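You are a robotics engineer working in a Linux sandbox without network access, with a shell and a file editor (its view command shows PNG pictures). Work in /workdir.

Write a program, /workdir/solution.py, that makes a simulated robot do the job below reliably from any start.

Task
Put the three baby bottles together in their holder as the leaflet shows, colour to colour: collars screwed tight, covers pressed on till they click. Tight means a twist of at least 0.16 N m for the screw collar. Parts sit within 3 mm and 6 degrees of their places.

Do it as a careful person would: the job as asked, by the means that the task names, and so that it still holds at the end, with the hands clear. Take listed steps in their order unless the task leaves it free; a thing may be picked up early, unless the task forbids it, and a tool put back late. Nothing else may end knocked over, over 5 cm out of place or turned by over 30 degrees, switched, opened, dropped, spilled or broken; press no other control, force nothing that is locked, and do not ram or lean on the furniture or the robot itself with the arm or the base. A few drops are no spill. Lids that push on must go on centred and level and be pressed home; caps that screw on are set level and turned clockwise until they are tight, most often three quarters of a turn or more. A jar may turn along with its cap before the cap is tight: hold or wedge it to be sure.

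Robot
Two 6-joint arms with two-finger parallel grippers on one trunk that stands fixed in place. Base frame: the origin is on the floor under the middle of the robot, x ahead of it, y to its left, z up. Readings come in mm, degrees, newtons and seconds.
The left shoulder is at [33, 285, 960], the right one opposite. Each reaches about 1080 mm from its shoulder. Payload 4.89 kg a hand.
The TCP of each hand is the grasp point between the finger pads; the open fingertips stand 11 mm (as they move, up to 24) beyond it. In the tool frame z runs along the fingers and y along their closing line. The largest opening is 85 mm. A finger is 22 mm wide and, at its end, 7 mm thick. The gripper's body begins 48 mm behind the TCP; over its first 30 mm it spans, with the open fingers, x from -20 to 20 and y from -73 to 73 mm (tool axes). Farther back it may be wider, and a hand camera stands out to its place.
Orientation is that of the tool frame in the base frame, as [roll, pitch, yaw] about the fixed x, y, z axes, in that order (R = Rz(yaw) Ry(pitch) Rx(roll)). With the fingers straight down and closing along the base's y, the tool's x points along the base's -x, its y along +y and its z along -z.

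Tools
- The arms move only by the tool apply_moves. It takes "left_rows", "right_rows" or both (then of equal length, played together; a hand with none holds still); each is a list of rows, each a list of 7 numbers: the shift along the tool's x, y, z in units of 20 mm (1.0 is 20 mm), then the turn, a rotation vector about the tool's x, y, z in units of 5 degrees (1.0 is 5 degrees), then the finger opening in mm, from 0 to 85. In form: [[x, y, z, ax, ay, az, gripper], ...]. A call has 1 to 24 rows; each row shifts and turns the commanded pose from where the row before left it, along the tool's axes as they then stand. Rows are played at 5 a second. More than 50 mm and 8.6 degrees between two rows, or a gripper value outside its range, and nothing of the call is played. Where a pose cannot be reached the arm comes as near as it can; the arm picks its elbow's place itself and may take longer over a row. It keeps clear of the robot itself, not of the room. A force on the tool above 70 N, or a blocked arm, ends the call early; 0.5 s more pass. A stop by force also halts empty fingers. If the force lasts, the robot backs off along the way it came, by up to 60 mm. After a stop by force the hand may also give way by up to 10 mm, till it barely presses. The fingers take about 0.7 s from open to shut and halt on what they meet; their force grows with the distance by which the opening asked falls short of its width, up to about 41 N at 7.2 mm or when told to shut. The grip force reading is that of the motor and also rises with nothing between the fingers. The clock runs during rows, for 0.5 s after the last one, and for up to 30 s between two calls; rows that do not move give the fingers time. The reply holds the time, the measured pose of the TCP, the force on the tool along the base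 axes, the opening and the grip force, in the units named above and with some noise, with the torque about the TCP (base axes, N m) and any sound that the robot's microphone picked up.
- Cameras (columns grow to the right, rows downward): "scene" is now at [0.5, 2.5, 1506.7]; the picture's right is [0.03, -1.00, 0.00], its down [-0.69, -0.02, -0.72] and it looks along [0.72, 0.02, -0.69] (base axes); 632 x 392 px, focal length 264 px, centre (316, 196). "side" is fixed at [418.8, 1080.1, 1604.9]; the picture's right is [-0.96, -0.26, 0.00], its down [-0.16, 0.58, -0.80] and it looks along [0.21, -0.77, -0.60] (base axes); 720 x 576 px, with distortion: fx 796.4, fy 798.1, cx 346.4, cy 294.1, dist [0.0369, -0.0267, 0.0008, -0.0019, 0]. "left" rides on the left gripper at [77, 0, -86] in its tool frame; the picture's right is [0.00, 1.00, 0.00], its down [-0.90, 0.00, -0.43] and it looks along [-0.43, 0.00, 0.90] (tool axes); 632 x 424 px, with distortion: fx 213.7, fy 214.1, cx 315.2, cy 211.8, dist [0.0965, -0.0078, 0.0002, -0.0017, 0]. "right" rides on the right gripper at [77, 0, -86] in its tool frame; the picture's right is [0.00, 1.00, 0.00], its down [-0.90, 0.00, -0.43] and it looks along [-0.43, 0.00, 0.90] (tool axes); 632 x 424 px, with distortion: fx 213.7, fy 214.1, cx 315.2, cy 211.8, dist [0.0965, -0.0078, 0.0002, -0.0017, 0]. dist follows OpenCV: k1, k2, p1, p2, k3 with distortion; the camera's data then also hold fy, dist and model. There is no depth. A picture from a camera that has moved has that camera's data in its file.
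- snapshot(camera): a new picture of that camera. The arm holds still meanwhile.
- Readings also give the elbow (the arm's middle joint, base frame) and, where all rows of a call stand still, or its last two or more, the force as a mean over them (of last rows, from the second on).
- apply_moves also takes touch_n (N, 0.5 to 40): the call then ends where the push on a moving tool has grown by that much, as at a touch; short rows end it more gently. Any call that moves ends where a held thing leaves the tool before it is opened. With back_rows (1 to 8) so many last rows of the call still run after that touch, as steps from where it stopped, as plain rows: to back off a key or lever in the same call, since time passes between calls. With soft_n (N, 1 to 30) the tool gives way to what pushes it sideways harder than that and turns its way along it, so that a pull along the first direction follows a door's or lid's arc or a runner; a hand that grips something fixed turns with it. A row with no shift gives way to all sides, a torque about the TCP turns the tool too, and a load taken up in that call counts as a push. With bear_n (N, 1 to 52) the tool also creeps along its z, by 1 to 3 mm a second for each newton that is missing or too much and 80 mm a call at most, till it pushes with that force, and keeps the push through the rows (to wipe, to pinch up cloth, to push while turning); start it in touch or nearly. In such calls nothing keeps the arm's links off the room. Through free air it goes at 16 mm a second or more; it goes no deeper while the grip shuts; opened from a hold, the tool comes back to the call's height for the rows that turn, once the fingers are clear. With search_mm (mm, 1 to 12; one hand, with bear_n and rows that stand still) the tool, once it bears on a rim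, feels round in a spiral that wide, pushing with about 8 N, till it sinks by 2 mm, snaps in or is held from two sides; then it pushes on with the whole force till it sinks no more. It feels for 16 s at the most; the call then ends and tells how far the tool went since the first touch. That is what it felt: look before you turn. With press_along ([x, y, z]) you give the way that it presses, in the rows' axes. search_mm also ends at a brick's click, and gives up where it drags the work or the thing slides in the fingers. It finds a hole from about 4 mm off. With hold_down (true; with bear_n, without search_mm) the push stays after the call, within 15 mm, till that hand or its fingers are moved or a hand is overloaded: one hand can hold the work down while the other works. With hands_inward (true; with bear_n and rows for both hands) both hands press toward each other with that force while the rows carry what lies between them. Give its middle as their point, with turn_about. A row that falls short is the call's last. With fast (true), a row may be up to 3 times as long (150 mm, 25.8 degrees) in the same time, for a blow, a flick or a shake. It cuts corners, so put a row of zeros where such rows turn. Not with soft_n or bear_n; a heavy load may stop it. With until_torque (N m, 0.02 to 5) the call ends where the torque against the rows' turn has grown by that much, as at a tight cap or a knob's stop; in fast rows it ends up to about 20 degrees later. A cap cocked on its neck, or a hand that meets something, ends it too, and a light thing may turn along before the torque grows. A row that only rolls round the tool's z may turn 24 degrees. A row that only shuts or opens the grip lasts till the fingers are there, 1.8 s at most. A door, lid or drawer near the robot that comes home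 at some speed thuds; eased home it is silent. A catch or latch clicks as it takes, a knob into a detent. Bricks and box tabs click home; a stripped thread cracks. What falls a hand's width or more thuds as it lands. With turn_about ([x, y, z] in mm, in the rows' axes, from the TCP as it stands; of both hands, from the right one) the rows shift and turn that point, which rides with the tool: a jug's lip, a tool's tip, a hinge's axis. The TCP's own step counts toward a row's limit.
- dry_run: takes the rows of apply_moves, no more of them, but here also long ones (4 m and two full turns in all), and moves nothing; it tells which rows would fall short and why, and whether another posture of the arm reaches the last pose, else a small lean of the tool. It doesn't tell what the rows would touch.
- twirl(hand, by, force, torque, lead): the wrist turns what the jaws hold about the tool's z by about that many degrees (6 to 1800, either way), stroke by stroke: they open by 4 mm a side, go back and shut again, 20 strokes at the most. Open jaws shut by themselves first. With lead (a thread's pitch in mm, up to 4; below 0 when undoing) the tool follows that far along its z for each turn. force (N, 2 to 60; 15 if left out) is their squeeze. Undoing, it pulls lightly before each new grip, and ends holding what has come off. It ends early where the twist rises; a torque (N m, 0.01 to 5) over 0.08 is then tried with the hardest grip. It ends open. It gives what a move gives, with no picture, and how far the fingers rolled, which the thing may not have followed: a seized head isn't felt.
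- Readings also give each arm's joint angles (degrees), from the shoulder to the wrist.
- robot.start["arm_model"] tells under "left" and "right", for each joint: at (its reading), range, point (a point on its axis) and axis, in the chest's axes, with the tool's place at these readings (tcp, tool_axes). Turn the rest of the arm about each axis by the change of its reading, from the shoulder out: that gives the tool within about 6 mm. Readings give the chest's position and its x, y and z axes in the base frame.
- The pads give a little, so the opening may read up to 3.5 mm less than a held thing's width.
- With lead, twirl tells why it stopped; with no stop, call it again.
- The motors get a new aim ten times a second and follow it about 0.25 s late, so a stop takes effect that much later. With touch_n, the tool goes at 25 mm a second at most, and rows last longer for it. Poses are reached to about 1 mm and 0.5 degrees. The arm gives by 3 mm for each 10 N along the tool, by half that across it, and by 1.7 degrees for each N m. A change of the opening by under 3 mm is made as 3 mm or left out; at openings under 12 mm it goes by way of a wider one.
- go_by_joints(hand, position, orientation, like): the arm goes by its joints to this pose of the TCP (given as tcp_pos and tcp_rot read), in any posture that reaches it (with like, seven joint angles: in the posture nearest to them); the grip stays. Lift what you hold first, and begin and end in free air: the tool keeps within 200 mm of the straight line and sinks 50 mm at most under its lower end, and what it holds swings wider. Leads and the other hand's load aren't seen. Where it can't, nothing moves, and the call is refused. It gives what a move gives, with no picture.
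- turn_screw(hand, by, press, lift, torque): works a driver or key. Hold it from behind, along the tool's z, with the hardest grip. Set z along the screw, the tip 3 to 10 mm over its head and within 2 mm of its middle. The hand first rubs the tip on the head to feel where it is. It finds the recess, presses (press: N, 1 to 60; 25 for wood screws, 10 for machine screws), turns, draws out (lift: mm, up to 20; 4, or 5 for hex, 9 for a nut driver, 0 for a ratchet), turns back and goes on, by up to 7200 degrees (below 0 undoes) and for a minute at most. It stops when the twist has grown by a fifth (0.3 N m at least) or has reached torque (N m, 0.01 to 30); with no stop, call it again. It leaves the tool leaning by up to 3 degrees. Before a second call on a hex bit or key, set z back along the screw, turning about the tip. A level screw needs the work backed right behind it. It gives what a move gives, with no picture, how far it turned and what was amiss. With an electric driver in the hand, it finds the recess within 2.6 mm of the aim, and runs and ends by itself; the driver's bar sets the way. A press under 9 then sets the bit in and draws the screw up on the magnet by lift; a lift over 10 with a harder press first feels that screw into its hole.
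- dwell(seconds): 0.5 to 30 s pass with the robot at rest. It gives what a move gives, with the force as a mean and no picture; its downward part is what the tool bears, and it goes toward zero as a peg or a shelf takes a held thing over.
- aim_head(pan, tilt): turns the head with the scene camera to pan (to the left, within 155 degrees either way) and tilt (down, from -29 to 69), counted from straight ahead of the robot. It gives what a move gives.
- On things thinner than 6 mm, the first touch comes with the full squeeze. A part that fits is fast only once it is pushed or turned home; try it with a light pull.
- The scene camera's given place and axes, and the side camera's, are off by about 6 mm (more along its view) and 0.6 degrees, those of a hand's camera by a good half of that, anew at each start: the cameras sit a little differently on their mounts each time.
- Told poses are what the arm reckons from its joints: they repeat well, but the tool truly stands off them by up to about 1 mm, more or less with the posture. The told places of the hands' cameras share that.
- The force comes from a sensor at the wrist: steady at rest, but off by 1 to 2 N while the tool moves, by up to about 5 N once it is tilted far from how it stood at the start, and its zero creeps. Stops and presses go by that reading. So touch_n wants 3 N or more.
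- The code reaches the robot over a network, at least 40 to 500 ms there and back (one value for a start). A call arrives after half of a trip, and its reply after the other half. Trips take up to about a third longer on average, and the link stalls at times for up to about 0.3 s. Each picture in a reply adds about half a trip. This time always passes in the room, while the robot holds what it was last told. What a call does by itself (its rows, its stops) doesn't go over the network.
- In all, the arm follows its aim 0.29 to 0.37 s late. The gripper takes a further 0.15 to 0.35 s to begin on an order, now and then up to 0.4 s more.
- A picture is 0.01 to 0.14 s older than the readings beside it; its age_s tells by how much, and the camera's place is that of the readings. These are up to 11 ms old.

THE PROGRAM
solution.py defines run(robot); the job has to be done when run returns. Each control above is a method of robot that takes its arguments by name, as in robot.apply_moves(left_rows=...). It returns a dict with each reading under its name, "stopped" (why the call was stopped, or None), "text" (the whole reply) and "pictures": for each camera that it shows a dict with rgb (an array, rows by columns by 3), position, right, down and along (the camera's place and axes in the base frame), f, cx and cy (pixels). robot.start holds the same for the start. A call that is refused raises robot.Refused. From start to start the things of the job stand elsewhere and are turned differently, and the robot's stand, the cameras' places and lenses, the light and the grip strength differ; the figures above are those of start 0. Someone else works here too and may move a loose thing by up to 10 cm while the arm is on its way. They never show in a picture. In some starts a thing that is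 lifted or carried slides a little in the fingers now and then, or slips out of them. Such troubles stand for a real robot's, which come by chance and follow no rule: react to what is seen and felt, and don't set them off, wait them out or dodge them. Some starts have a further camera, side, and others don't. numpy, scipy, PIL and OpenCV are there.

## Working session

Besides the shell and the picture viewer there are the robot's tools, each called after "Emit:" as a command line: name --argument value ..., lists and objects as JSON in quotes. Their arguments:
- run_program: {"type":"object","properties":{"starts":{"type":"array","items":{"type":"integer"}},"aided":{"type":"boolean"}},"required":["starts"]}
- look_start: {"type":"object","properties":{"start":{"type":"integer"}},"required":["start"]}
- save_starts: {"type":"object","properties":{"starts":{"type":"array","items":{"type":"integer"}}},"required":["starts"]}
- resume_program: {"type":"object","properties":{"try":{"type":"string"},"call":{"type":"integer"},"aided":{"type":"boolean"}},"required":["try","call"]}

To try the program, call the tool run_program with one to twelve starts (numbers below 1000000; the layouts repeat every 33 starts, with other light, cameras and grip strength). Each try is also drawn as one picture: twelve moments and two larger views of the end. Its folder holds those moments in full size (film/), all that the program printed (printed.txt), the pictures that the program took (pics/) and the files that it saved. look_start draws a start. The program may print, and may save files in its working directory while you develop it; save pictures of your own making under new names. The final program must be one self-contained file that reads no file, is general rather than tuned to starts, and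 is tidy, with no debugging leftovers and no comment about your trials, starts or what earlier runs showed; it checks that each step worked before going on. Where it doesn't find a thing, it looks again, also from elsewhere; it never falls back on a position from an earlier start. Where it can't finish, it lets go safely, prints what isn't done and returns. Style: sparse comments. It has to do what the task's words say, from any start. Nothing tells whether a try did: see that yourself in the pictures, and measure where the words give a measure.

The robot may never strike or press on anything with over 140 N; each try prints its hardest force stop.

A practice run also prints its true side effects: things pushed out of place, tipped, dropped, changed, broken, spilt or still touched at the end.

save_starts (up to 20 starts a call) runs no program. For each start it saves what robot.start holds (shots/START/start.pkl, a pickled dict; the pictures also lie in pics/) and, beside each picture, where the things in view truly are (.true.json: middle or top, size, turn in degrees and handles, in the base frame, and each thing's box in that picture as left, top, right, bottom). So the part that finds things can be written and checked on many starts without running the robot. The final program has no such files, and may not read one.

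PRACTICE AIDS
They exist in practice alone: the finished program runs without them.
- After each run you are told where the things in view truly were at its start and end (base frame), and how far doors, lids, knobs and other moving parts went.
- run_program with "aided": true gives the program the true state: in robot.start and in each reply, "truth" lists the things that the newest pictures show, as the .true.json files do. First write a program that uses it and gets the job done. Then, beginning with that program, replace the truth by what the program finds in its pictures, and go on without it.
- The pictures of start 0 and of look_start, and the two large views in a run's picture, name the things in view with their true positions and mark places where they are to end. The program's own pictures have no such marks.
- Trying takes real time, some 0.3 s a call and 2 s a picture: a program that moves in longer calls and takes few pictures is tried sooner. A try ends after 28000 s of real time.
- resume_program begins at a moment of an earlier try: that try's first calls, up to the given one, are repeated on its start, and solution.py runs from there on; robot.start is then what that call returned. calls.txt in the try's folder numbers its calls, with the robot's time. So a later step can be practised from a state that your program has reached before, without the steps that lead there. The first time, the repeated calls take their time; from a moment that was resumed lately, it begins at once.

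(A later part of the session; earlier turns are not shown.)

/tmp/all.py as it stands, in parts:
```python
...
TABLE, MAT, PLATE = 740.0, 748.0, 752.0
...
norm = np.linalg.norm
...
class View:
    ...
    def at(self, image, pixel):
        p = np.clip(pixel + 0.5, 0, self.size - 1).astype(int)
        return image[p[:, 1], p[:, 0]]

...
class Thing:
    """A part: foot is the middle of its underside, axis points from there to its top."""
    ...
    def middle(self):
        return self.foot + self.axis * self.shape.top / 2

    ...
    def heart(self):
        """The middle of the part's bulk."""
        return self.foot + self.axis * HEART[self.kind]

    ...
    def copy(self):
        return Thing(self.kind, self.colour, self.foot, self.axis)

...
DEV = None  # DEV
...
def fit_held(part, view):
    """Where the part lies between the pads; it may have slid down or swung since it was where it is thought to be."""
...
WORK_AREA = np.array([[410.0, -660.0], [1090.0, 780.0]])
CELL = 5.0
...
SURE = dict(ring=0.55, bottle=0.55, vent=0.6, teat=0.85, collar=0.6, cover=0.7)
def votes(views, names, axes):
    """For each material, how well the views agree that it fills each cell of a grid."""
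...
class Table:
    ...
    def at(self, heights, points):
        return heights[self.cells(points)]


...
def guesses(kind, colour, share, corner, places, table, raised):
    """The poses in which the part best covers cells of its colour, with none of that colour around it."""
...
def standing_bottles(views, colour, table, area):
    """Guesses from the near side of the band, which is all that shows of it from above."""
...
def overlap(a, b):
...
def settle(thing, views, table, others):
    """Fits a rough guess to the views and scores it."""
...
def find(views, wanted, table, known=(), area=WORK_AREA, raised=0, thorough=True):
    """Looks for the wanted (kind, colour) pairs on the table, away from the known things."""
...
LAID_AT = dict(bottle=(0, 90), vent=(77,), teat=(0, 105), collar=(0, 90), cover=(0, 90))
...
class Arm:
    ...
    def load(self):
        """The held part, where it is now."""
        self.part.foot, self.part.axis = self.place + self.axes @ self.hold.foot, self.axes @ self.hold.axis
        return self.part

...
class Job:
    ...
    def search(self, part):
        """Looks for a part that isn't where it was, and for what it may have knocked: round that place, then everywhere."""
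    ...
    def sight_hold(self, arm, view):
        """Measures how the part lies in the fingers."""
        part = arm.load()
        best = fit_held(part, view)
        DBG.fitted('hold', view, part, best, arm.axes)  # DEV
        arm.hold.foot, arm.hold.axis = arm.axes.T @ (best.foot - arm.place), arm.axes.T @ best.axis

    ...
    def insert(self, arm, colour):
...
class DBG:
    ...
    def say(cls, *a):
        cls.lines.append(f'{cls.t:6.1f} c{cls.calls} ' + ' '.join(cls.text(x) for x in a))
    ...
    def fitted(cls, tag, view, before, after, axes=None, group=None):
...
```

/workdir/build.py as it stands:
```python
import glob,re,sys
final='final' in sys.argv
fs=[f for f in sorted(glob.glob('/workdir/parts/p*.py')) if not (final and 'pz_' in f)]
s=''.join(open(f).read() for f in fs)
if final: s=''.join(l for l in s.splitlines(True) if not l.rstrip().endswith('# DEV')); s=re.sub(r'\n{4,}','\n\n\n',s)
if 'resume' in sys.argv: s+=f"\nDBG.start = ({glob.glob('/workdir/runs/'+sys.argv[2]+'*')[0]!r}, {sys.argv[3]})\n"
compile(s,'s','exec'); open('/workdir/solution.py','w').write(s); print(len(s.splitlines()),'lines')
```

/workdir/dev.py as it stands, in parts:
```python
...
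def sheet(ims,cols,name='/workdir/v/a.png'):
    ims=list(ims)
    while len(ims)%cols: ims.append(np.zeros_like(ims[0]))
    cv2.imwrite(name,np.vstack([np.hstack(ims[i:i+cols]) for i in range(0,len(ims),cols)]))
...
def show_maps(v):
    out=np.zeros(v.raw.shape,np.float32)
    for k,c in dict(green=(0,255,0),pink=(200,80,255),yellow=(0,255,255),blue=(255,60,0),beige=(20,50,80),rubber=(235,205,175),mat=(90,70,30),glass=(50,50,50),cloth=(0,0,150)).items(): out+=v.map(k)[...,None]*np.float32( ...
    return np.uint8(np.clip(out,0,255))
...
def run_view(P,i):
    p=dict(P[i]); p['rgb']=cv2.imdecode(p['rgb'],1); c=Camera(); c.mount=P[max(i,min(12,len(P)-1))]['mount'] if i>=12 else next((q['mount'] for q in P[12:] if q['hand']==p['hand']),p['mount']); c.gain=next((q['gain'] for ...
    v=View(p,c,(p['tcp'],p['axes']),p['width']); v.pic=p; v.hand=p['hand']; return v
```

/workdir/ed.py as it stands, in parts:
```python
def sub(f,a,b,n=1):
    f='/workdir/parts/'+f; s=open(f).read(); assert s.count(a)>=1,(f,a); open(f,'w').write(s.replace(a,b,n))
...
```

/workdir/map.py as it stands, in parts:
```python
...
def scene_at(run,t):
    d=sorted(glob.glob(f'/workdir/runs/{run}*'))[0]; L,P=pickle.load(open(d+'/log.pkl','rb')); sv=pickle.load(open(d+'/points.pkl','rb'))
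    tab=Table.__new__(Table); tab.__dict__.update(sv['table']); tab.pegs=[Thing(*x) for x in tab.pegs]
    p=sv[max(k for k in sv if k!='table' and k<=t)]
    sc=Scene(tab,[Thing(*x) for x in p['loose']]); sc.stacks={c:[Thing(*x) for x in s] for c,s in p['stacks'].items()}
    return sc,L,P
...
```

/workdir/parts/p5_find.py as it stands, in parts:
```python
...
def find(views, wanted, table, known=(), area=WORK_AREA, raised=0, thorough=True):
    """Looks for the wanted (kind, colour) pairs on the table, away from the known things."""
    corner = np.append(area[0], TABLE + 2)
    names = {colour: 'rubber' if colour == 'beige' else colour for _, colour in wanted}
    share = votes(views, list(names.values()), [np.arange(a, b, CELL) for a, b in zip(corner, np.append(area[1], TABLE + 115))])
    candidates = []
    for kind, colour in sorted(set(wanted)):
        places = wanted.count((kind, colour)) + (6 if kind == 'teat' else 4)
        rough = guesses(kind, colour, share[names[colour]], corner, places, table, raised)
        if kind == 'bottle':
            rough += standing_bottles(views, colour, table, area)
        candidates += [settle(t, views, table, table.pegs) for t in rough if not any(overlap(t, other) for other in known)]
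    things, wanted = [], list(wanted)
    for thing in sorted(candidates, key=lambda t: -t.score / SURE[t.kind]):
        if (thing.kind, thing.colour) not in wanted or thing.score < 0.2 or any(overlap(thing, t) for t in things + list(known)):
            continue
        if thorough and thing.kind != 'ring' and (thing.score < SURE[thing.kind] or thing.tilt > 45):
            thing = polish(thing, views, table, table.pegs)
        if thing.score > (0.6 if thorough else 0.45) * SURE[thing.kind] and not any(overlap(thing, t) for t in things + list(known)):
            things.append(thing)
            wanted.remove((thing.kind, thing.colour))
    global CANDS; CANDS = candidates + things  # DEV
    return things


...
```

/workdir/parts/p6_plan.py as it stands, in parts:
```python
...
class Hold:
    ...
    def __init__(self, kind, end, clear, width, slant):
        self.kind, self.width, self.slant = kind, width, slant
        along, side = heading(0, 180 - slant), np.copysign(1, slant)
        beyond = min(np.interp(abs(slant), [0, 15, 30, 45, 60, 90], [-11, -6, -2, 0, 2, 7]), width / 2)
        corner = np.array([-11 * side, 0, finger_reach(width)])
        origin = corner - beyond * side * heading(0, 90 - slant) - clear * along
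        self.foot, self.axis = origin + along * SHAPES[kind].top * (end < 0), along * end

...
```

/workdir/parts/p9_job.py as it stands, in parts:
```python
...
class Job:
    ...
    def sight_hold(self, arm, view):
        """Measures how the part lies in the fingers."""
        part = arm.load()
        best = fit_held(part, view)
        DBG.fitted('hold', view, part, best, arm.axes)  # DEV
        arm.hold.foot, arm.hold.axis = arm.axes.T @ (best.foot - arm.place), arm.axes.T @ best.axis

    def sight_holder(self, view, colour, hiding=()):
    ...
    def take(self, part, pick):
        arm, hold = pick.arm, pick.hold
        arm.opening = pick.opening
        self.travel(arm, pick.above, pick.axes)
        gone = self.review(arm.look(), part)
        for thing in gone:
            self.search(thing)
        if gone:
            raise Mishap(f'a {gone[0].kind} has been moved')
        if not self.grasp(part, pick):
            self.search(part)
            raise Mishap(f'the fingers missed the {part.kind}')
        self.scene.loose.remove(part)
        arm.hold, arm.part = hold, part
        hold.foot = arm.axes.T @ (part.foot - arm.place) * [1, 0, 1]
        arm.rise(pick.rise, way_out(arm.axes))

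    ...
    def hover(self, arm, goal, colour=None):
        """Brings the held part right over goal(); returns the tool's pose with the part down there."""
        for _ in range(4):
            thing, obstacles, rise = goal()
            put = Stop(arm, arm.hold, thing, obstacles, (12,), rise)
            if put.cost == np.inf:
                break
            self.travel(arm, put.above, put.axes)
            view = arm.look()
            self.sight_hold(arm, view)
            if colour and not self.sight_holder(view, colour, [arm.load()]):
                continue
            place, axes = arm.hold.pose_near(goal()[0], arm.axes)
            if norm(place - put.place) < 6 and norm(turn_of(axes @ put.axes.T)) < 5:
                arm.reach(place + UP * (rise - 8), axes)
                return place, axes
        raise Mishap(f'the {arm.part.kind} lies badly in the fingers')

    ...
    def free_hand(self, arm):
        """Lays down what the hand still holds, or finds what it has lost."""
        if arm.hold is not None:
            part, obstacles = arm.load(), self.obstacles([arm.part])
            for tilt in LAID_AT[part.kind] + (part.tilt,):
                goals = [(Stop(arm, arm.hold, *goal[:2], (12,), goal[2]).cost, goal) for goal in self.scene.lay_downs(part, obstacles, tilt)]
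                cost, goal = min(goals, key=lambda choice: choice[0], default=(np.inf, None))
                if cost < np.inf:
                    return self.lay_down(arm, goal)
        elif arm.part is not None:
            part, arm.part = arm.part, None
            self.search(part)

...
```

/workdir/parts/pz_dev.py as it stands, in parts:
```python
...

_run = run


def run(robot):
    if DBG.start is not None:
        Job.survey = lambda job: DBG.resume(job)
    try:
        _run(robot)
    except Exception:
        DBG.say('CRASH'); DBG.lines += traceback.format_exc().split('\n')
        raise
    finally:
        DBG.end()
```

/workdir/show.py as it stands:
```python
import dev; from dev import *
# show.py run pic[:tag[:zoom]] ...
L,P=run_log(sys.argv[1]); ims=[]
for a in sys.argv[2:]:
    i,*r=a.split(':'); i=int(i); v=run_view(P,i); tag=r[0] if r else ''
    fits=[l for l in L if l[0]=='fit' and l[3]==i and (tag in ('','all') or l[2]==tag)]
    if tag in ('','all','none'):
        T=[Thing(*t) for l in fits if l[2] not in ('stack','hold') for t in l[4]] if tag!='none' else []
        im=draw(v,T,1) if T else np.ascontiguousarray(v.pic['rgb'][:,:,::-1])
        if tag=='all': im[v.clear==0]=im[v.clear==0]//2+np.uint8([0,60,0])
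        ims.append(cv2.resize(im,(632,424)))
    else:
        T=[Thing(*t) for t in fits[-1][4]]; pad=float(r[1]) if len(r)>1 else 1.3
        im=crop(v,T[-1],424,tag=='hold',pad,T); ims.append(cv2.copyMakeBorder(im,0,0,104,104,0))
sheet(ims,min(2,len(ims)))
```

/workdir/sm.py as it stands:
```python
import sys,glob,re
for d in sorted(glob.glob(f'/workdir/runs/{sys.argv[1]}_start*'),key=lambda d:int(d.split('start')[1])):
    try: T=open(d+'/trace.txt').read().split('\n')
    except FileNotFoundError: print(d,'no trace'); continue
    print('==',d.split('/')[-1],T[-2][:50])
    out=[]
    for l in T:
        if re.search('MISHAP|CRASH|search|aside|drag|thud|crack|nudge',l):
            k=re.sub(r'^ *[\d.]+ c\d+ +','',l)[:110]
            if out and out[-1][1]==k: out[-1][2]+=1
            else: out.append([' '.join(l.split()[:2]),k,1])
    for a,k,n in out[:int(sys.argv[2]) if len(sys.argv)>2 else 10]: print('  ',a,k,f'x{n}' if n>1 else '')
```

View /workdir/v/a.png

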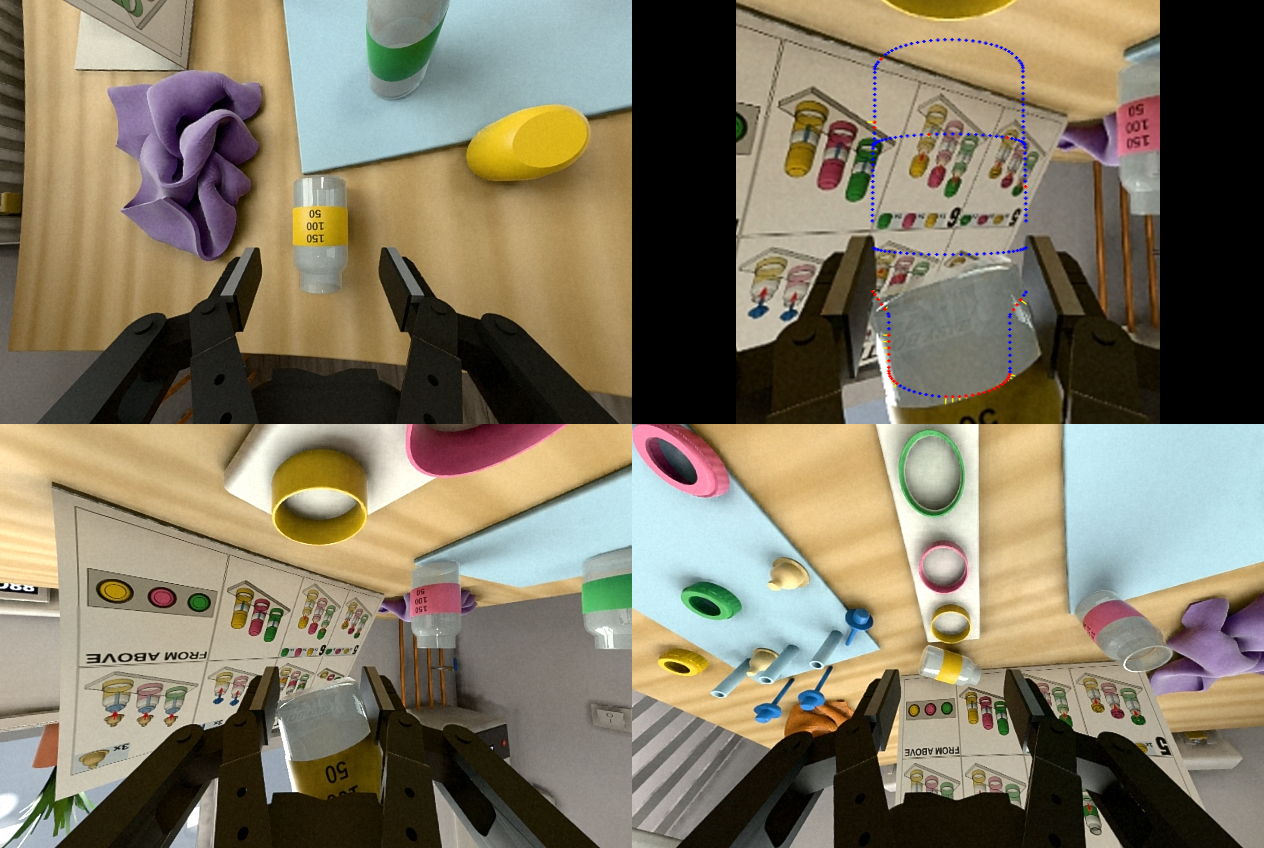

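```bash
cd /workdir && python - <<'E'
import re,glob,collections
S=collections.defaultdict(list)
for f in glob.glob('runs/02[1-4]_start*/trace.txt'):
    for l in open(f):
        m=re.search(r' hold (\w+) (\w+) s([\d.]+)/(\d+)',l)
        if m: S[m[2]].append((float(m[3]),int(m[4]),f.split('/')[1],l.split()[2]))
for k,v in S.items():
    v.sort(); print(k,len(v),v[:6], 'minseen',sorted(x[1] for x in v)[:6])
import itertools
C=collections.Counter()
for f in glob.glob('runs/02[1-4]_start*/trace.txt'):
    kind=None
    for l in open(f):
        m=re.search(r' hold (\w+) (\w+) ',l)
        if m: kind=m[2]
        if ' lowered ' in l:
            C[kind,'touch' in l]+=1
            if 'touch' not in l: print(f.split('/')[1],kind,l.strip()[:100])
print(C)
E
python show.py 023_start7 39:none 40:none 41:none 42:none
```

```text
bottle 83 [(0.1, 148, '024_start18', 'p19'), (0.1, 150, '024_start18', 'p18'), (0.27, 160, '022_start9', 'p16'), (0.33, 160, '022_start6', 'p13'), (0.34, 184, '022_start5', 'p13'), (0.37, 146, '022_start0', 'p18')] minseen [64, 70, 71, 76, 130, 131]
vent 90 [(0.26, 36, '022_start6', 'p41'), (0.32, 80, '024_start16', 'p33'), (0.36, 76, '023_start13', 'p33'), (0.38, 75, '024_start18', 'p49'), (0.43, 30, '022_start6', 'p47'), (0.46, 132, '024_start16', 'p30')] minseen [30, 30, 36, 36, 36, 38]
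teat 64 [(0.6, 74, '024_start15', 'p47'), (0.65, 86, '024_start18', 'p65'), (0.66, 70, '023_start1', 'p72'), (0.67, 72, '024_start18', 'p59'), (0.67, 92, '022_start7', 'p69'), (0.68, 76, '024_start15', 'p50')] minseen [66, 68, 68, 68, 69, 70]
collar 61 [(0.47, 219, '023_start13', 'p63'), (0.5, 202, '023_start7', 'p100'), (0.52, 203, '022_start7', 'p79'), (0.52, 226, '024_start16', 'p53'), (0.53, 168, '021_start8', 'p59'), (0.53, 216, '022_start0', 'p60')] minseen [168, 170, 170, 172, 180, 190]
cover 61 [(0.35, 106, '024_start19', 'p67'), (0.37, 96, '022_start0', 'p70'), (0.37, 97, '024_start19', 'p71'), (0.37, 113, '022_start6', 'p92'), (0.38, 96, '024_start17', 'p74'), (0.38, 98, '023_start13', 'p73')] minseen [92, 92, 93, 93, 95, 95]
024_start18 bottle 174.8 c64 lowered [-0.3  0.2 -4.1] None [ 1.6 -0.8 -2.7] 52.00
024_start15 bottle 144.1 c53 lowered [ 1.3  0.1 -2.4] None [-1.7  2.   3. ] 47.90
023_start12 bottle 233.0 c86 lowered [-0.3 -0.8 -3.6] None [-2.7 -5.9  0.5] 49.10
023_start4 vent 315.8 c134 lowered [-0.2 -0.1 -3.5] None [-1.   0.1  2.7] 19.50
023_start4 cover 868.4 c397 lowered [ 0.5  0.  -3.5] None [0.  0.4 4.3] 49.20
Counter({('vent', True): 67, ('bottle', True): 62, ('teat', True): 62, ('collar', True): 61, ('cover', True): 58, ('bottle', False): 3, ('vent', False): 1, ('cover', False): 1})
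```

View /workdir/v/a.png

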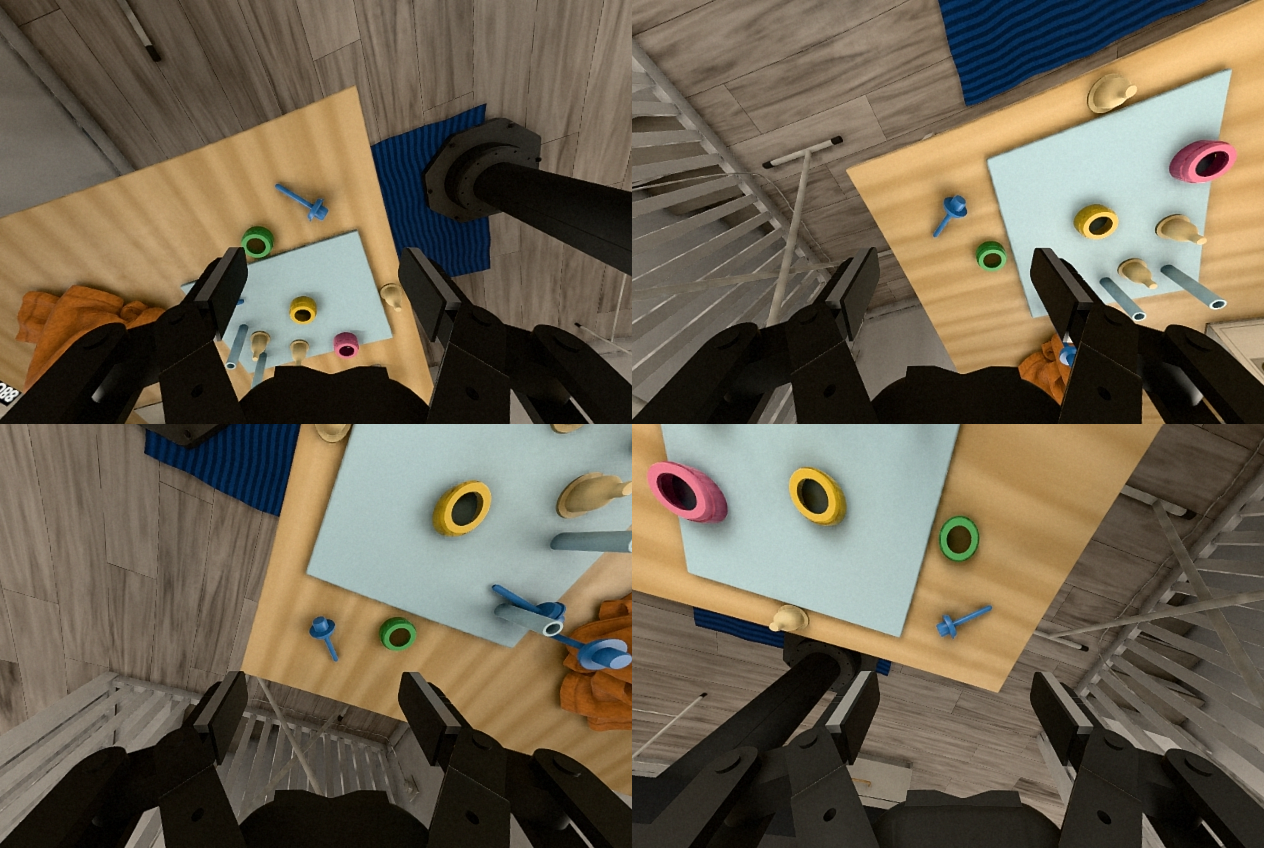

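```bash
cd /workdir && cat dev.py | head -90; cat map.py | head -40; cat ed.py
```

```text
import glob,pickle,sys,time,os
_src=''.join(open(f).read() for f in sorted(glob.glob('/workdir/parts/p*.py')))
open('/tmp/all.py','w').write(_src)
exec(compile(_src,'/tmp/all.py','exec'))
np.set_printoptions(precision=2, suppress=True, linewidth=200)
def rpy(r): return Rotation.from_euler('xyz', r, degrees=True).as_matrix()
def load_views(path,cams=None,sel=None):
    L=pickle.load(open(path,'rb')); cams=cams or {h:Camera() for h in HANDS}; V=[]
    for i,p in enumerate(L):
        if sel is not None and i not in sel: continue
        v=View(p,cams[p['hand']],(np.array(p['tcp']),rpy(p['rot'])),p['width']); v.hand=p['hand']; v.pic=p; v.i=i; V.append(v)
    return V,cams
def draw(view,things,scale=3,box=None,held=False,span=2):
    global DEV
    DEV=[]
    for t in things: match_edges(view,t,span,held=held)
    D=DEV; DEV=None
    im=np.ascontiguousarray(view.pic['rgb'][:,:,::-1])
    if box is None: box=(0,0,im.shape[1],im.shape[0])
    x0,y0,x1,y1=box
    M=np.array([[scale,0,(-x0+.5)*scale-.5],[0,scale,(-y0+.5)*scale-.5]],float)
    im=cv2.warpAffine(im,M,(int((x1-x0)*scale),int((y1-y0)*scale)),flags=cv2.INTER_CUBIC)
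    for d in D:
        for p,a,o,s in zip(d[3],d[4],d[6],d[7]):
            q=M@[*p,1]; q2=M@[*(p+a*o),1]
            if s>.2: cv2.line(im,tuple(np.int32(q*16)),tuple(np.int32(q2*16)),(0,255,255),1,cv2.LINE_AA,4)
            cv2.circle(im,tuple(np.int32(q*16)),16,(0,0,255) if s>.2 else (255,0,0),-1,cv2.LINE_AA,4)
    return im
def crop(view,t,px=300,held=False,pad=1.15,things=None):
    c=view.project(t.middle[None])[0]; r=t.shape.reach[-1]/2*view.focal[0]/max(20,((t.middle-view.eye)@view.axes[2]))*pad
    im=draw(view,things or [t],px/(2*r),(c[0]-r,c[1]-r,c[0]+r,c[1]+r),held)
    return cv2.resize(im,(px,px))
def sheet(ims,cols,name='/workdir/v/a.png'):
    ims=list(ims)
    while len(ims)%cols: ims.append(np.zeros_like(ims[0]))
    cv2.imwrite(name,np.vstack([np.hstack(ims[i:i+cols]) for i in range(0,len(ims),cols)]))
KIND={'feeding bottle':'bottle','vent tube':'vent','rubber teat':'teat','screw collar':'collar','teat cover':'cover'}
def truth_things(T):
    out=[];n={}
    for t in T:
        c=np.array(t['centre'])
        if t['name']=='bottle holder':
            for k,col in enumerate(COLOURS):
                p=c+heading(t["yaw"])*86*(k-1); o=Thing('ring',col,[p[0],p[1],752]); o.ttilt=0; o.true=o.middle; out.append(o)
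        elif t['name'] in KIND:
            k=KIND[t['name']]; i=n.get(k,0); n[k]=i+1
            o=Thing(k,{'vent':'blue','teat':'beige'}.get(k,COLOURS[i%3]),c-UP*SHAPES[k].top/2); o.ttilt=t['tilt']; o.true=c; out.append(o)
    return out
def from_truth(o,V):
    best=None
    for az in (range(0,360,45 if o.ttilt<40 else 20) if o.ttilt>2 else [0]):
        ax=heading(az,o.ttilt); t=Thing(o.kind,o.colour,o.true-ax*o.shape.top/2,ax)
        vs=sorted([v for v in V if v.sees(v.project(t.middle[None]))[0]],key=lambda v:norm(v.eye-t.middle))[:5]
        fit(t,vs,(6,4,2),np.array([4,4,4,10,10.]) if o.ttilt>2 else np.array([4,4,4,.1,.1]))
        if best is None or t.score>best.score: best=t
    best.true=o.true; best.ttilt=o.ttilt
    return best
SETS={s:f'/workdir/runs/011_start{s}/log.pkl' for s in (0,1,2,4,5,6,8,9,10,11,12,13)}; SETS[7]='/workdir/runs/010_start7/log.pkl'
def all_truth(s): return json.load(open(f'/workdir/shots/{s}/pics/000_scene.true.json'))
import json
def survey(s,cal=True):
    V,cams=load_views(SETS[s])
    for h in HANDS: balance([v for v in V if v.hand==h])
    T=None
    if cal:
        TT,m,sw=pickle.load(open('/workdir/cal3.pkl','rb'))[s]
        for h in HANDS: cams[h].mount=m[h]
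        for v,w in zip(V,sw): v.sway=w; v.aim()
        T=[]
        for k,c,f,a,tilt,true in TT:
            t=Thing(k,c,f,a); t.ttilt=tilt; t.true=true; T.append(t)
    return V,cams,T
def show_maps(v):
    out=np.zeros(v.raw.shape,np.float32)
    for k,c in dict(green=(0,255,0),pink=(200,80,255),yellow=(0,255,255),blue=(255,60,0),beige=(20,50,80),rubber=(235,205,175),mat=(90,70,30),glass=(50,50,50),cloth=(0,0,150)).items(): out+=v.map(k)[...,None]*np.float32(c)
    return np.uint8(np.clip(out,0,255))
def found(s):
    V,cams,T=survey(s); TT,m,sw=pickle.load(open(f'/workdir/v/found{s}.pkl','rb'))
    for h in HANDS: cams[h].mount=m[h]
    for v,w in zip(V,sw): v.sway=w; v.aim()
    return V,cams,T,[Thing(*t) for t in TT]
def run_log(name):
    d=sorted(glob.glob(f'/workdir/runs/{name}*'))[0]; return pickle.load(open(d+'/log.pkl','rb'))
def run_view(P,i):
    p=dict(P[i]); p['rgb']=cv2.imdecode(p['rgb'],1); c=Camera(); c.mount=P[max(i,min(12,len(P)-1))]['mount'] if i>=12 else next((q['mount'] for q in P[12:] if q['hand']==p['hand']),p['mount']); c.gain=next((q['gain'] for q in P[12:] if q['hand']==p['hand']),p['gain'])
    v=View(p,c,(p['tcp'],p['axes']),p['width']); v.pic=p; v.hand=p['hand']; return v
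import dev; from dev import *
# map.py run time : scene as last logged before that time
def scene_at(run,t):
    d=sorted(glob.glob(f'/workdir/runs/{run}*'))[0]; L,P=pickle.load(open(d+'/log.pkl','rb')); sv=pickle.load(open(d+'/points.pkl','rb'))
    tab=Table.__new__(Table); tab.__dict__.update(sv['table']); tab.pegs=[Thing(*x) for x in tab.pegs]
    p=sv[max(k for k in sv if k!='table' and k<=t)]
    sc=Scene(tab,[Thing(*x) for x in p['loose']]); sc.stacks={c:[Thing(*x) for x in s] for c,s in p['stacks'].items()}
    return sc,L,P
class FakeArm:
    def __init__(s,h): s.hand=h; s.joints=joints_for(h,PARKED*MIRROR[h],facing_down()); s.failures=collections.Counter(); s.place=PARKED*MIRROR[h]
ARMS=[FakeArm(h) for h in HANDS]
def plot(sc,name='v/a.png',extra=()):
    o=sc.obstacles(); h=np.maximum(o.heights,o.ground); im=cv2.applyColorMap(np.uint8(np.clip((h-738)*2,0,255)),cv2.COLORMAP_TURBO); im[sc.table.inland==0]//=2
    for p in extra: im[Table.cells(p)]=255
    cv2.imwrite(name,cv2.resize(im[10:420,40:800][::-1,::-1],None,fx=1.6,fy=1.6,interpolation=cv2.INTER_NEAREST))
if __name__=='__main__':
    sc,L,P=scene_at(sys.argv[1],int(sys.argv[2])); plot(sc)
    for t in sc.loose: print(t.kind,t.middle.round(),t.axis.round(2)) if t.kind==sys.argv[3] else 0
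def sub(f,a,b,n=1):
    f='/workdir/parts/'+f; s=open(f).read(); assert s.count(a)>=1,(f,a); open(f,'w').write(s.replace(a,b,n))
def between(f,a,b,new):
    f='/workdir/parts/'+f; s=open(f).read(); i=s.index(a); j=s.index(b,i+1) if b else len(s); open(f,'w').write(s[:i]+new+s[j:])
H,S,G,V,F,N,P,C,A,J,D='p0_head.py p1_shapes.py p2_hand.py p3_view.py p4_fit.py p5_find.py p6_plan.py p7_scene.py p8_arm.py p9_job.py pz_dev.py'.split()
```

```bash
cd /workdir && cat > t_s7.py <<'E'
from map import *
sc,L,P=scene_at('023_start7',146)
V=[run_view(P,i) for i in range(39,43)]
lost=[t for t in sc.loose if t.kind=='vent' and t.middle[0]>950]; sc.loose.remove(lost[0])
spot=np.array([666-20,-434,778.])
area=np.clip(spot[:2]+[[-220],[220]],*WORK_AREA)
f=find(V,[('vent','blue')],sc.table,sc.things,area,raised=10)
print([(t.middle,t.score) for t in f])
for t in dev.CANDS: print(t.middle,t.axis,round(t.score,2))
print(sc.table.at(sc.table.inland,spot),sc.table.at(sc.table.fixed,spot))
sheet([show_maps(v) for v in V],2)
E
sed -i 's/out+=v.map(k)\[...,None\]\*np.float32(c)/out+=v.map(k)[...,None]\/255*np.float32(c)/' dev.py; python t_s7.py
```

```text
[(array([ 669.11, -431.34,  753.6 ]), np.float64(0.8196229522204406))]
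[ 669.11 -431.34  753.6 ] [-0.64  0.73  0.22] 0.82
[ 634.95 -430.32  749.82] [0.65 0.7  0.29] 0.12
[ 634.15 -390.48  753.4 ] [ 0.63 -0.75  0.22] 0.23
[ 851.88 -314.54  763.41] [0.18 0.96 0.21] 0.25
[ 697.92 -423.17  754.58] [-0.69 -0.66  0.3 ] 0.13
[ 573.8  -461.72  756.11] [-0.94  0.27  0.22] 0.09
[ 655.29 -460.18  754.46] [0.85 0.43 0.29] 0.11
[ 576.67 -238.45  754.97] [-0.97  0.    0.26] 0.09
[ 577.28 -446.43  755.67] [-0.94 -0.22  0.25] 0.06
[ 637.86 -434.17  770.63] [0.93 0.25 0.27] 0.13
[ 638.83 -439.84  751.96] [0.5  0.81 0.32] 0.12
[ 842.88 -288.58  791.05] [ 0.   -0.03  1.  ] 0.24
[ 550.67 -466.96  791.01] [0. 0. 1.] 0.11
[ 548.07 -490.57  756.94] [-0.25  0.95  0.2 ] 0.08
[ 566.31 -246.67  754.91] [-0.83  0.49  0.26] 0.08
[ 565.86 -250.9   777.73] [-0.8   0.01 -0.61] 0.11
[ 548.99 -427.29  781.  ] [-0. -0.  1.] 0.09
[ 549.01 -258.47  791.01] [-0.  0.  1.] 0.12
[ 833.95 -288.67  800.27] [-0.03 -0.01  1.  ] 0.16
[ 669.11 -431.34  753.6 ] [-0.64  0.73  0.22] 0.82
96.0 740.0
```

```bash
cd /workdir && cat > t_s7.py <<'E'
from map import *
sc,L,P=scene_at('023_start7',146)
V=[run_view(P,i) for i in range(39,43)]
lost=[t for t in sc.loose if t.kind=='vent' and t.middle[0]>950]; sc.loose.remove(lost[0])
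for dx,dy in itertools.product(range(5),range(5)):
    spot=np.array([646+dx,-434+dy,778.])
    area=np.clip(spot[:2]+[[-220],[220]],*WORK_AREA)
    f=find(V,[('vent','blue')],sc.table,sc.things,area,raised=10)
    ok=f and norm(f[0].middle-[669,-431,753.6])<3
    print(dx,dy,'ok' if ok else [(t.middle.round(),t.axis.round(1),round(t.score,2)) for t in dev.CANDS if norm(t.heart-[652,-412,759])<40])
E
time python t_s7.py; cat tf.sh; ls *.py
```

```text
0 0 ok
0 1 ok
0 2 ok
0 3 ok
0 4 ok
1 0 ok
1 1 ok
1 2 ok
1 3 ok
1 4 ok
2 0 ok
2 1 ok
2 2 ok
2 3 ok
2 4 ok
3 0 ok
3 1 ok
3 2 ok
3 3 ok
3 4 ok
4 0 ok
4 1 ok
4 2 ok
4 3 ok
4 4 ok
export OMP_NUM_THREADS=1 OPENBLAS_NUM_THREADS=1; python t_find.py $1 0 1 2 4 5 6 > /tmp/a.txt 2>&1 &  python t_find.py $1 7 8 9 10 11 12 13 > /tmp/b.txt 2>&1; wait; cat /tmp/a.txt /tmp/b.txt | sed 's/array//g; s/np.float64//g'
build.py
cal1.py
cal2.py
cal3.py
cam0.py
dev.py
ed.py
holdset.py
map.py
mont.py
rep.py
shapes0.py
show.py
sm.py
solution.py
stats.py
stats2.py
t1.py
t_col.py
t_dbg.py
t_find.py
t_hold.py
t_mem.py
t_plan.py
t_s7.py
tab.py
v_hold.py
real	0m33.113s
user	0m32.995s
sys	0m0.133s
```

```bash
cd /workdir && cat > t_s7.py <<'E'
from map import *
sc,L,P=scene_at('023_start7',146)
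for i in range(37,48): print(i,P[i]['hand'],round(P[i]['t']),P[i]['tcp'],P[i]['mount'],P[i]['gain'])
n=[l[3] for l in L if l[0]=='scene' and l[2]=='search' and l[1]>380][0]; print(n)
V=[run_view(P,i) for i in range(39,n)]
lost=[t for t in sc.loose if t.kind=='vent' and t.middle[0]>950]; sc.loose.remove(lost[0])
h=[l for l in L if l[0]=='fit' and l[2]=='hold' and l[3]==38][0]; t=Thing(*h[4][0]); print(t.heart)
for dx,dy in itertools.product((-1,0,1),(-1,0,1)):
    spot=np.array([t.heart[0]+dx,t.heart[1]+dy,778.])
    area=np.clip(spot[:2]+[[-220],[220]],*WORK_AREA)
    f=find(V,[('vent','blue')],sc.table,sc.things,area,raised=10)
    ok=f and norm(f[0].middle-[669,-431,753.6])<3
    print(dx,dy,'ok' if ok else [(t.middle.round(),t.axis.round(1),round(t.score,2)) for t in dev.CANDS if norm(t.heart-[652,-412,759])<40])
E
python t_s7.py
```

```text
37 right 340 [968.5 -38.9 865.1] [-4.03  1.82 -1.13  0.25 -0.01 -0.01] [0.97 1.   1.08]
38 right 359 [ 667.6 -435.2  824.8] [-4.03  1.82 -1.13  0.25 -0.01 -0.01] [0.97 1.   1.08]
39 right 374 [ 631.6 -460.3  953. ] [-4.03  1.82 -1.13  0.25 -0.01 -0.01] [0.97 1.   1.08]
40 right 378 [ 603.5 -400.   953.2] [-4.03  1.82 -1.13  0.25 -0.01 -0.01] [0.97 1.   1.08]
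41 right 381 [ 632.4 -371.4  952. ] [-4.03  1.82 -1.13  0.25 -0.01 -0.01] [0.97 1.   1.08]
42 right 385 [ 692.8 -399.7  954.1] [-4.03  1.82 -1.13  0.25 -0.01 -0.01] [0.97 1.   1.08]
43 left 394 [ 639.6  359.5 1030. ] [-1.24 -3.41 -3.8   0.25  0.2  -0.21] [1.02 1.   1.04]
44 left 398 [690.1 270.  999.5] [-1.24 -3.41 -3.8   0.25  0.2  -0.21] [1.02 1.   1.04]
45 left 401 [620.4 230.  960.3] [-1.24 -3.41 -3.8   0.25  0.2  -0.21] [1.02 1.   1.04]
46 left 404 [ 829.7  330.8 1039.1] [-1.24 -3.41 -3.8   0.25  0.2  -0.21] [1.02 1.   1.04]
47 left 407 [640.5 470.2 980.7] [-1.24 -3.41 -3.8   0.25  0.2  -0.21] [1.02 1.   1.04]
43
[ 648.27 -416.19  810.19]
-1 -1 ok
-1 0 ok
-1 1 ok
0 -1 ok
0 0 ok
0 1 ok
1 -1 ok
1 0 [(array([ 636., -431.,  748.]), array([0.6, 0.7, 0.4]), np.float64(0.0)), (array([ 674., -398.,  749.]), array([-0.8, -0.5,  0.3]), np.float64(0.11)), (array([ 634., -391.,  754.]), array([ 0.6, -0.7,  0.2]), np.float64(0.17)), (array([ 656., -457.,  754.]), array([0.7, 0.6, 0.3]), np.float64(0.15)), (array([ 669., -402.,  755.]), array([-0.5, -0.8,  0.3]), np.float64(0.16)), (array([ 696., -425.,  756.]), array([-0.8, -0.5,  0.2]), np.float64(0.09))]
1 1 ok
```

```bash
cd /workdir && cat > t_s7b.py <<'E'
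from map import *
sc,L,P=scene_at('023_start7',146)
V=[run_view(P,i) for i in range(39,43)]
lost=[t for t in sc.loose if t.kind=='vent' and t.middle[0]>950]; sc.loose.remove(lost[0])
for dx in (0,1):
    spot=np.array([648.27+dx,-416.19,778.])
    area=np.clip(spot[:2]+[[-220],[220]],*WORK_AREA)
    corner = np.append(area[0], TABLE + 2)
    share = votes(V, ['blue'], [np.arange(a, b, CELL) for a, b in zip(corner, np.append(area[1], TABLE + 115))])
    G=guesses('vent','blue',share['blue'],corner,5,sc.table,10)
    for g in G:
        h=g.heart.copy(); a=g.axis.copy(); ov=any(overlap(g,o) for o in sc.things)
        settle(g,V,sc.table,sc.table.pegs); print(h,a,ov,'->',g.heart,g.axis,round(g.score,2))
    print()
E
python t_s7b.py
```

```text
[ 653.27 -416.19  762.  ] [-0.69  0.69  0.24] False -> [ 652.41 -412.3   759.42] [-0.64  0.73  0.22] 0.82
[ 653.27 -411.19  762.  ] [ 0.69 -0.69  0.24] False -> [ 650.76 -410.37  758.62] [ 0.65 -0.74  0.17] 0.17
[ 653.27 -416.19  762.  ] [0.49 0.84 0.24] False -> [ 652.08 -413.22  757.27] [0.59 0.72 0.37] 0.0
[ 848.27 -291.19  772.  ] [0.25 0.94 0.24] False -> [ 842.88 -287.99  772.49] [0.18 0.96 0.2 ] 0.17
[ 668.27 -436.19  762.  ] [0.84 0.49 0.24] False -> [ 678.41 -447.46  762.74] [0.82 0.51 0.27] 0.12
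[ 678.27 -436.19  762.  ] [-0.69 -0.69  0.24] False -> [ 679.32 -438.88  762.57] [-0.69 -0.66  0.29] 0.13
[ 553.27 -456.19  772.  ] [-0.94  0.25  0.24] False -> [ 552.82 -457.37  771.5 ] [-0.94  0.25  0.25] 0.07
[ 638.27 -401.19  777.  ] [ 0.69 -0.69  0.24] False -> [ 646.38 -407.01  775.53] [ 0.68 -0.7   0.21] 0.14
[ 638.27 -401.19  777.  ] [0.94 0.25 0.24] False -> [ 646.26 -410.23  774.89] [0.92 0.32 0.23] 0.18
[ 553.27 -451.19  777.  ] [-0.94 -0.25  0.24] False -> [ 552.18 -456.75  776.94] [-0.94 -0.24  0.23] 0.08
[ 638.27 -401.19  777.  ] [0.69 0.69 0.24] False -> [ 648.81 -405.3   776.42] [0.69 0.68 0.26] 0.14
[ 838.27 -286.19  822.  ] [0. 0. 1.] False -> [ 839.82 -288.79  822.56] [ 0.02 -0.01  1.  ] 0.18
[ 553.27 -466.19  807.  ] [0. 0. 1.] False -> [ 549.1  -464.85  806.99] [0. 0. 1.] 0.11
[ 608.27 -211.19  827.  ] [0. 0. 1.] False -> [ 612.49 -224.    826.99] [ 0. -0.  1.] 0.08
[ 593.27 -211.19  807.  ] [0. 0. 1.] False -> [ 582.06 -212.87  807.  ] [0. 0. 1.] 0.1
[ 553.27 -286.19  807.  ] [0. 0. 1.] False -> [ 547.62 -285.58  806.98] [-0. -0.  1.] 0.15

[ 649.27 -416.19  762.  ] [0.69 0.69 0.24] False -> [ 652.08 -412.87  757.25] [0.61 0.7  0.37] 0.0
[ 654.27 -411.19  762.  ] [-0.69 -0.69  0.24] False -> [ 653.37 -411.93  757.06] [-0.79 -0.54  0.3 ] 0.11
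[ 649.27 -411.19  762.  ] [ 0.69 -0.69  0.24] False -> [ 650.76 -410.37  758.62] [ 0.65 -0.74  0.17] 0.17
[ 844.27 -291.19  777.  ] [0.25 0.94 0.24] False -> [ 840.35 -288.54  776.81] [0.17 0.97 0.19] 0.12
[ 669.27 -436.19  762.  ] [0.69 0.69 0.24] False -> [ 675.8  -440.94  761.18] [0.74 0.61 0.28] 0.15
[ 864.27 -291.19  762.  ] [0.25 0.94 0.24] True -> [ 853.   -288.13  762.58] [0.2  0.96 0.19] 0.16
[ 669.27 -431.19  762.  ] [-0.49 -0.84  0.24] False -> [ 656.61 -423.36  761.89] [-0.49 -0.83  0.28] 0.16
[ 674.27 -436.19  762.  ] [-0.84 -0.49  0.24] False -> [ 674.81 -438.35  762.25] [-0.83 -0.5   0.23] 0.09
[ 554.27 -456.19  777.  ] [-0.94  0.25  0.24] False -> [ 552.29 -458.58  777.09] [-0.93  0.27  0.24] 0.09
[ 554.27 -456.19  777.  ] [-0.94 -0.25  0.24] False -> [ 552.41 -455.82  777.02] [-0.94 -0.24  0.24] 0.08
[ 839.27 -286.19  817.  ] [0. 0. 1.] False -> [ 842.86 -289.32  817.06] [ 0.   -0.03  1.  ] 0.24
[ 689.27 -446.19  762.  ] [-0.49 -0.84  0.24] False -> [ 691.15 -447.    761.9 ] [-0.48 -0.82  0.3 ] 0.1
[ 554.27 -456.19  762.  ] [-0.69  0.69  0.24] False -> [ 544.68 -458.82  761.76] [-0.69  0.68  0.24] 0.09
[ 554.27 -466.19  812.  ] [0. 0. 1.] False -> [ 550.09 -466.42  811.99] [ 0. -0.  1.] 0.11
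[ 609.27 -211.19  827.  ] [0. 0. 1.] False -> [ 612.56 -212.63  827.  ] [ 0. -0.  1.] 0.07
[ 554.27 -261.19  807.  ] [0. 0. 1.] False -> [ 548.41 -258.48  806.99] [ 0. -0.  1.] 0.12
[ 554.27 -286.19  812.  ] [0. 0. 1.] False -> [ 546.32 -285.38  812.  ] [-0.  0.  1.] 0.13
```

```bash
cd /workdir && python - <<'E'
import re,glob
for f in sorted(glob.glob('runs/0[12]*_start*/trace.txt')):
    g=None
    for l in open(f):
        if ' gripped ' in l: g=float(l.split()[0]); gc=l.split()[1]
        if 'slipped out' in l and g: print(f.split('/')[1], l.split()[4], round(float(l.split()[0])-g,1), gc, l.split()[1])
E
python - <<'E'
import sys; sys.path.insert(0,'/workdir')
from ed import *
sub(N,"""    candidates = []
    for kind, colour in sorted(set(wanted)):
        places = wanted.count((kind, colour)) + (6 if kind == 'teat' else 4)
        rough = guesses(kind, colour, share[names[colour]], corner, places, table, raised)
        if kind == 'bottle':
            rough += standing_bottles(views, colour, table, area)
        candidates += [settle(t, views, table, table.pegs) for t in rough if not any(overlap(t, other) for other in known)]
""","""    candidates, likeliest = [], []
    for (kind, colour), count in sorted(collections.Counter(wanted).items()):
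        rough = guesses(kind, colour, share[names[colour]], corner, count + (6 if kind == 'teat' else 4), table, raised)
        if kind == 'bottle':
            rough += standing_bottles(views, colour, table, area)
        rough = [t for t in rough if not any(overlap(t, other) for other in known)]
        candidates += [settle(t, views, table, table.pegs) for t in rough]
        likeliest += rough[:3 * count:3]
""")
sub(N,"""        if (thing.kind, thing.colour) not in wanted or thing.score < 0.2 or any(overlap(thing, t) for t in things + list(known)):
            continue
""","""        hopeless = thing.score < 0.2 and thing not in likeliest
        if hopeless or (thing.kind, thing.colour) not in wanted or any(overlap(thing, t) for t in things + list(known)):
            continue
""")
sub(J,'''        """Measures how the part lies in the fingers."""
        part = arm.load()
        best = fit_held(part, view)
        DBG.fitted('hold', view, part, best, arm.axes)  # DEV
        arm.hold.foot, arm.hold.axis = arm.axes.T @ (best.foot - arm.place), arm.axes.T @ best.axis
''','''        """Measures how the part lies in the fingers; tells whether that could be made out."""
        part = arm.load()
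        best = fit_held(part, view)
        DBG.fitted('hold', view, part, best, arm.axes)  # DEV
        if best.score < 0.35 * SURE[part.kind]:
            return False
        arm.hold.foot, arm.hold.axis = arm.axes.T @ (best.foot - arm.place), arm.axes.T @ best.axis
        return True
''')
sub(J,"""            self.sight_hold(arm, view)
            if colour and not""","""            if not self.sight_hold(arm, view) and colour:
                break
            if colour and not""")
sub(J,"""        arm.hold, arm.part = hold, part
""","""        arm.hold, arm.part, hold.taken_at = hold, part, part.tilt
""")
sub(J,"""            for tilt in LAID_AT[part.kind] + (part.tilt,):""","""            for tilt in sorted(LAID_AT[part.kind], key=lambda tilt: abs(tilt - arm.hold.taken_at)) + [part.tilt]:""")
sub(P,"""        self.kind, self.width, self.slant = kind, width, slant
""","""        self.kind, self.width, self.slant, self.taken_at = kind, width, slant, 0.0
""")
E
python t_s7.py | tail -9
```

```text
020_start1 collar 7.4 c339 c343
020_start6 vent 3.2 c97 c99
022_start4 vent 10.1 c177 c181
022_start9 vent 3.9 c195 c197
023_start1 vent 5.3 c139 c142
023_start1 teat 7.5 c210 c214
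023_start12 bottle 9.0 c56 c60
024_start15 vent 22.1 c112 c122
024_start15 collar 9.0 c346 c350
-1 -1 ok
-1 0 ok
-1 1 ok
0 -1 ok
0 0 ok
0 1 ok
1 -1 ok
1 0 ok
1 1 ok
```

```bash
cd /workdir && python - <<'E'
import sys; sys.path.insert(0,'/workdir')
from ed import *
sub(D,'''_run = run


def run(robot):
''','''_run = run
DROP_RATE = 0.3


class Dropper:
    """Opens the fingers at a random moment of a carry."""

    def __init__(self, robot):
        self.robot, self.left, self.hold = robot, None, None
        self.rng = np.random.default_rng(int(abs(sum(robot.start['left_tcp_pos'])) * 10) + 1)

    def __getattr__(self, name):
        return getattr(self.robot, name)

    def apply_moves(self, **kw):
        key = 'left_rows' if 'left_rows' in kw else 'right_rows'
        arm, rows = DBG.job.arms[key == 'right_rows'], kw[key]
        if arm.hold is not None and arm.hold is not self.hold:
            self.hold, self.left = arm.hold, self.rng.integers(4, 42) if self.rng.random() < DROP_RATE else None
        if arm.hold is None or self.left is None or len(kw) > 1:
            return self.robot.apply_moves(**kw)
        self.left -= len(rows)
        if self.left >= 0:
            return self.robot.apply_moves(**kw)
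        at, self.left = len(rows) + self.left, None
        rows = [r[:6] + [r[6] if k < at else min(float(arm.width) + 14, 85)] for k, r in enumerate(rows[:at + 4])]
        self.robot.apply_moves(**{key: rows})
        DBG.calls += 1
        DBG.say('FORCED DROP', arm.part.colour, arm.part.kind)
        return self.robot.apply_moves(**{key: [[0] * 6 + [arm.opening]]})


def run(robot):
    if DROP_RATE:
        robot = Dropper(robot)
''')
E
sed -i "s/re.search('MISHAP|/re.search('FORCED|MISHAP|/" sm.py; python build.py
```

```text
1985 lines
```

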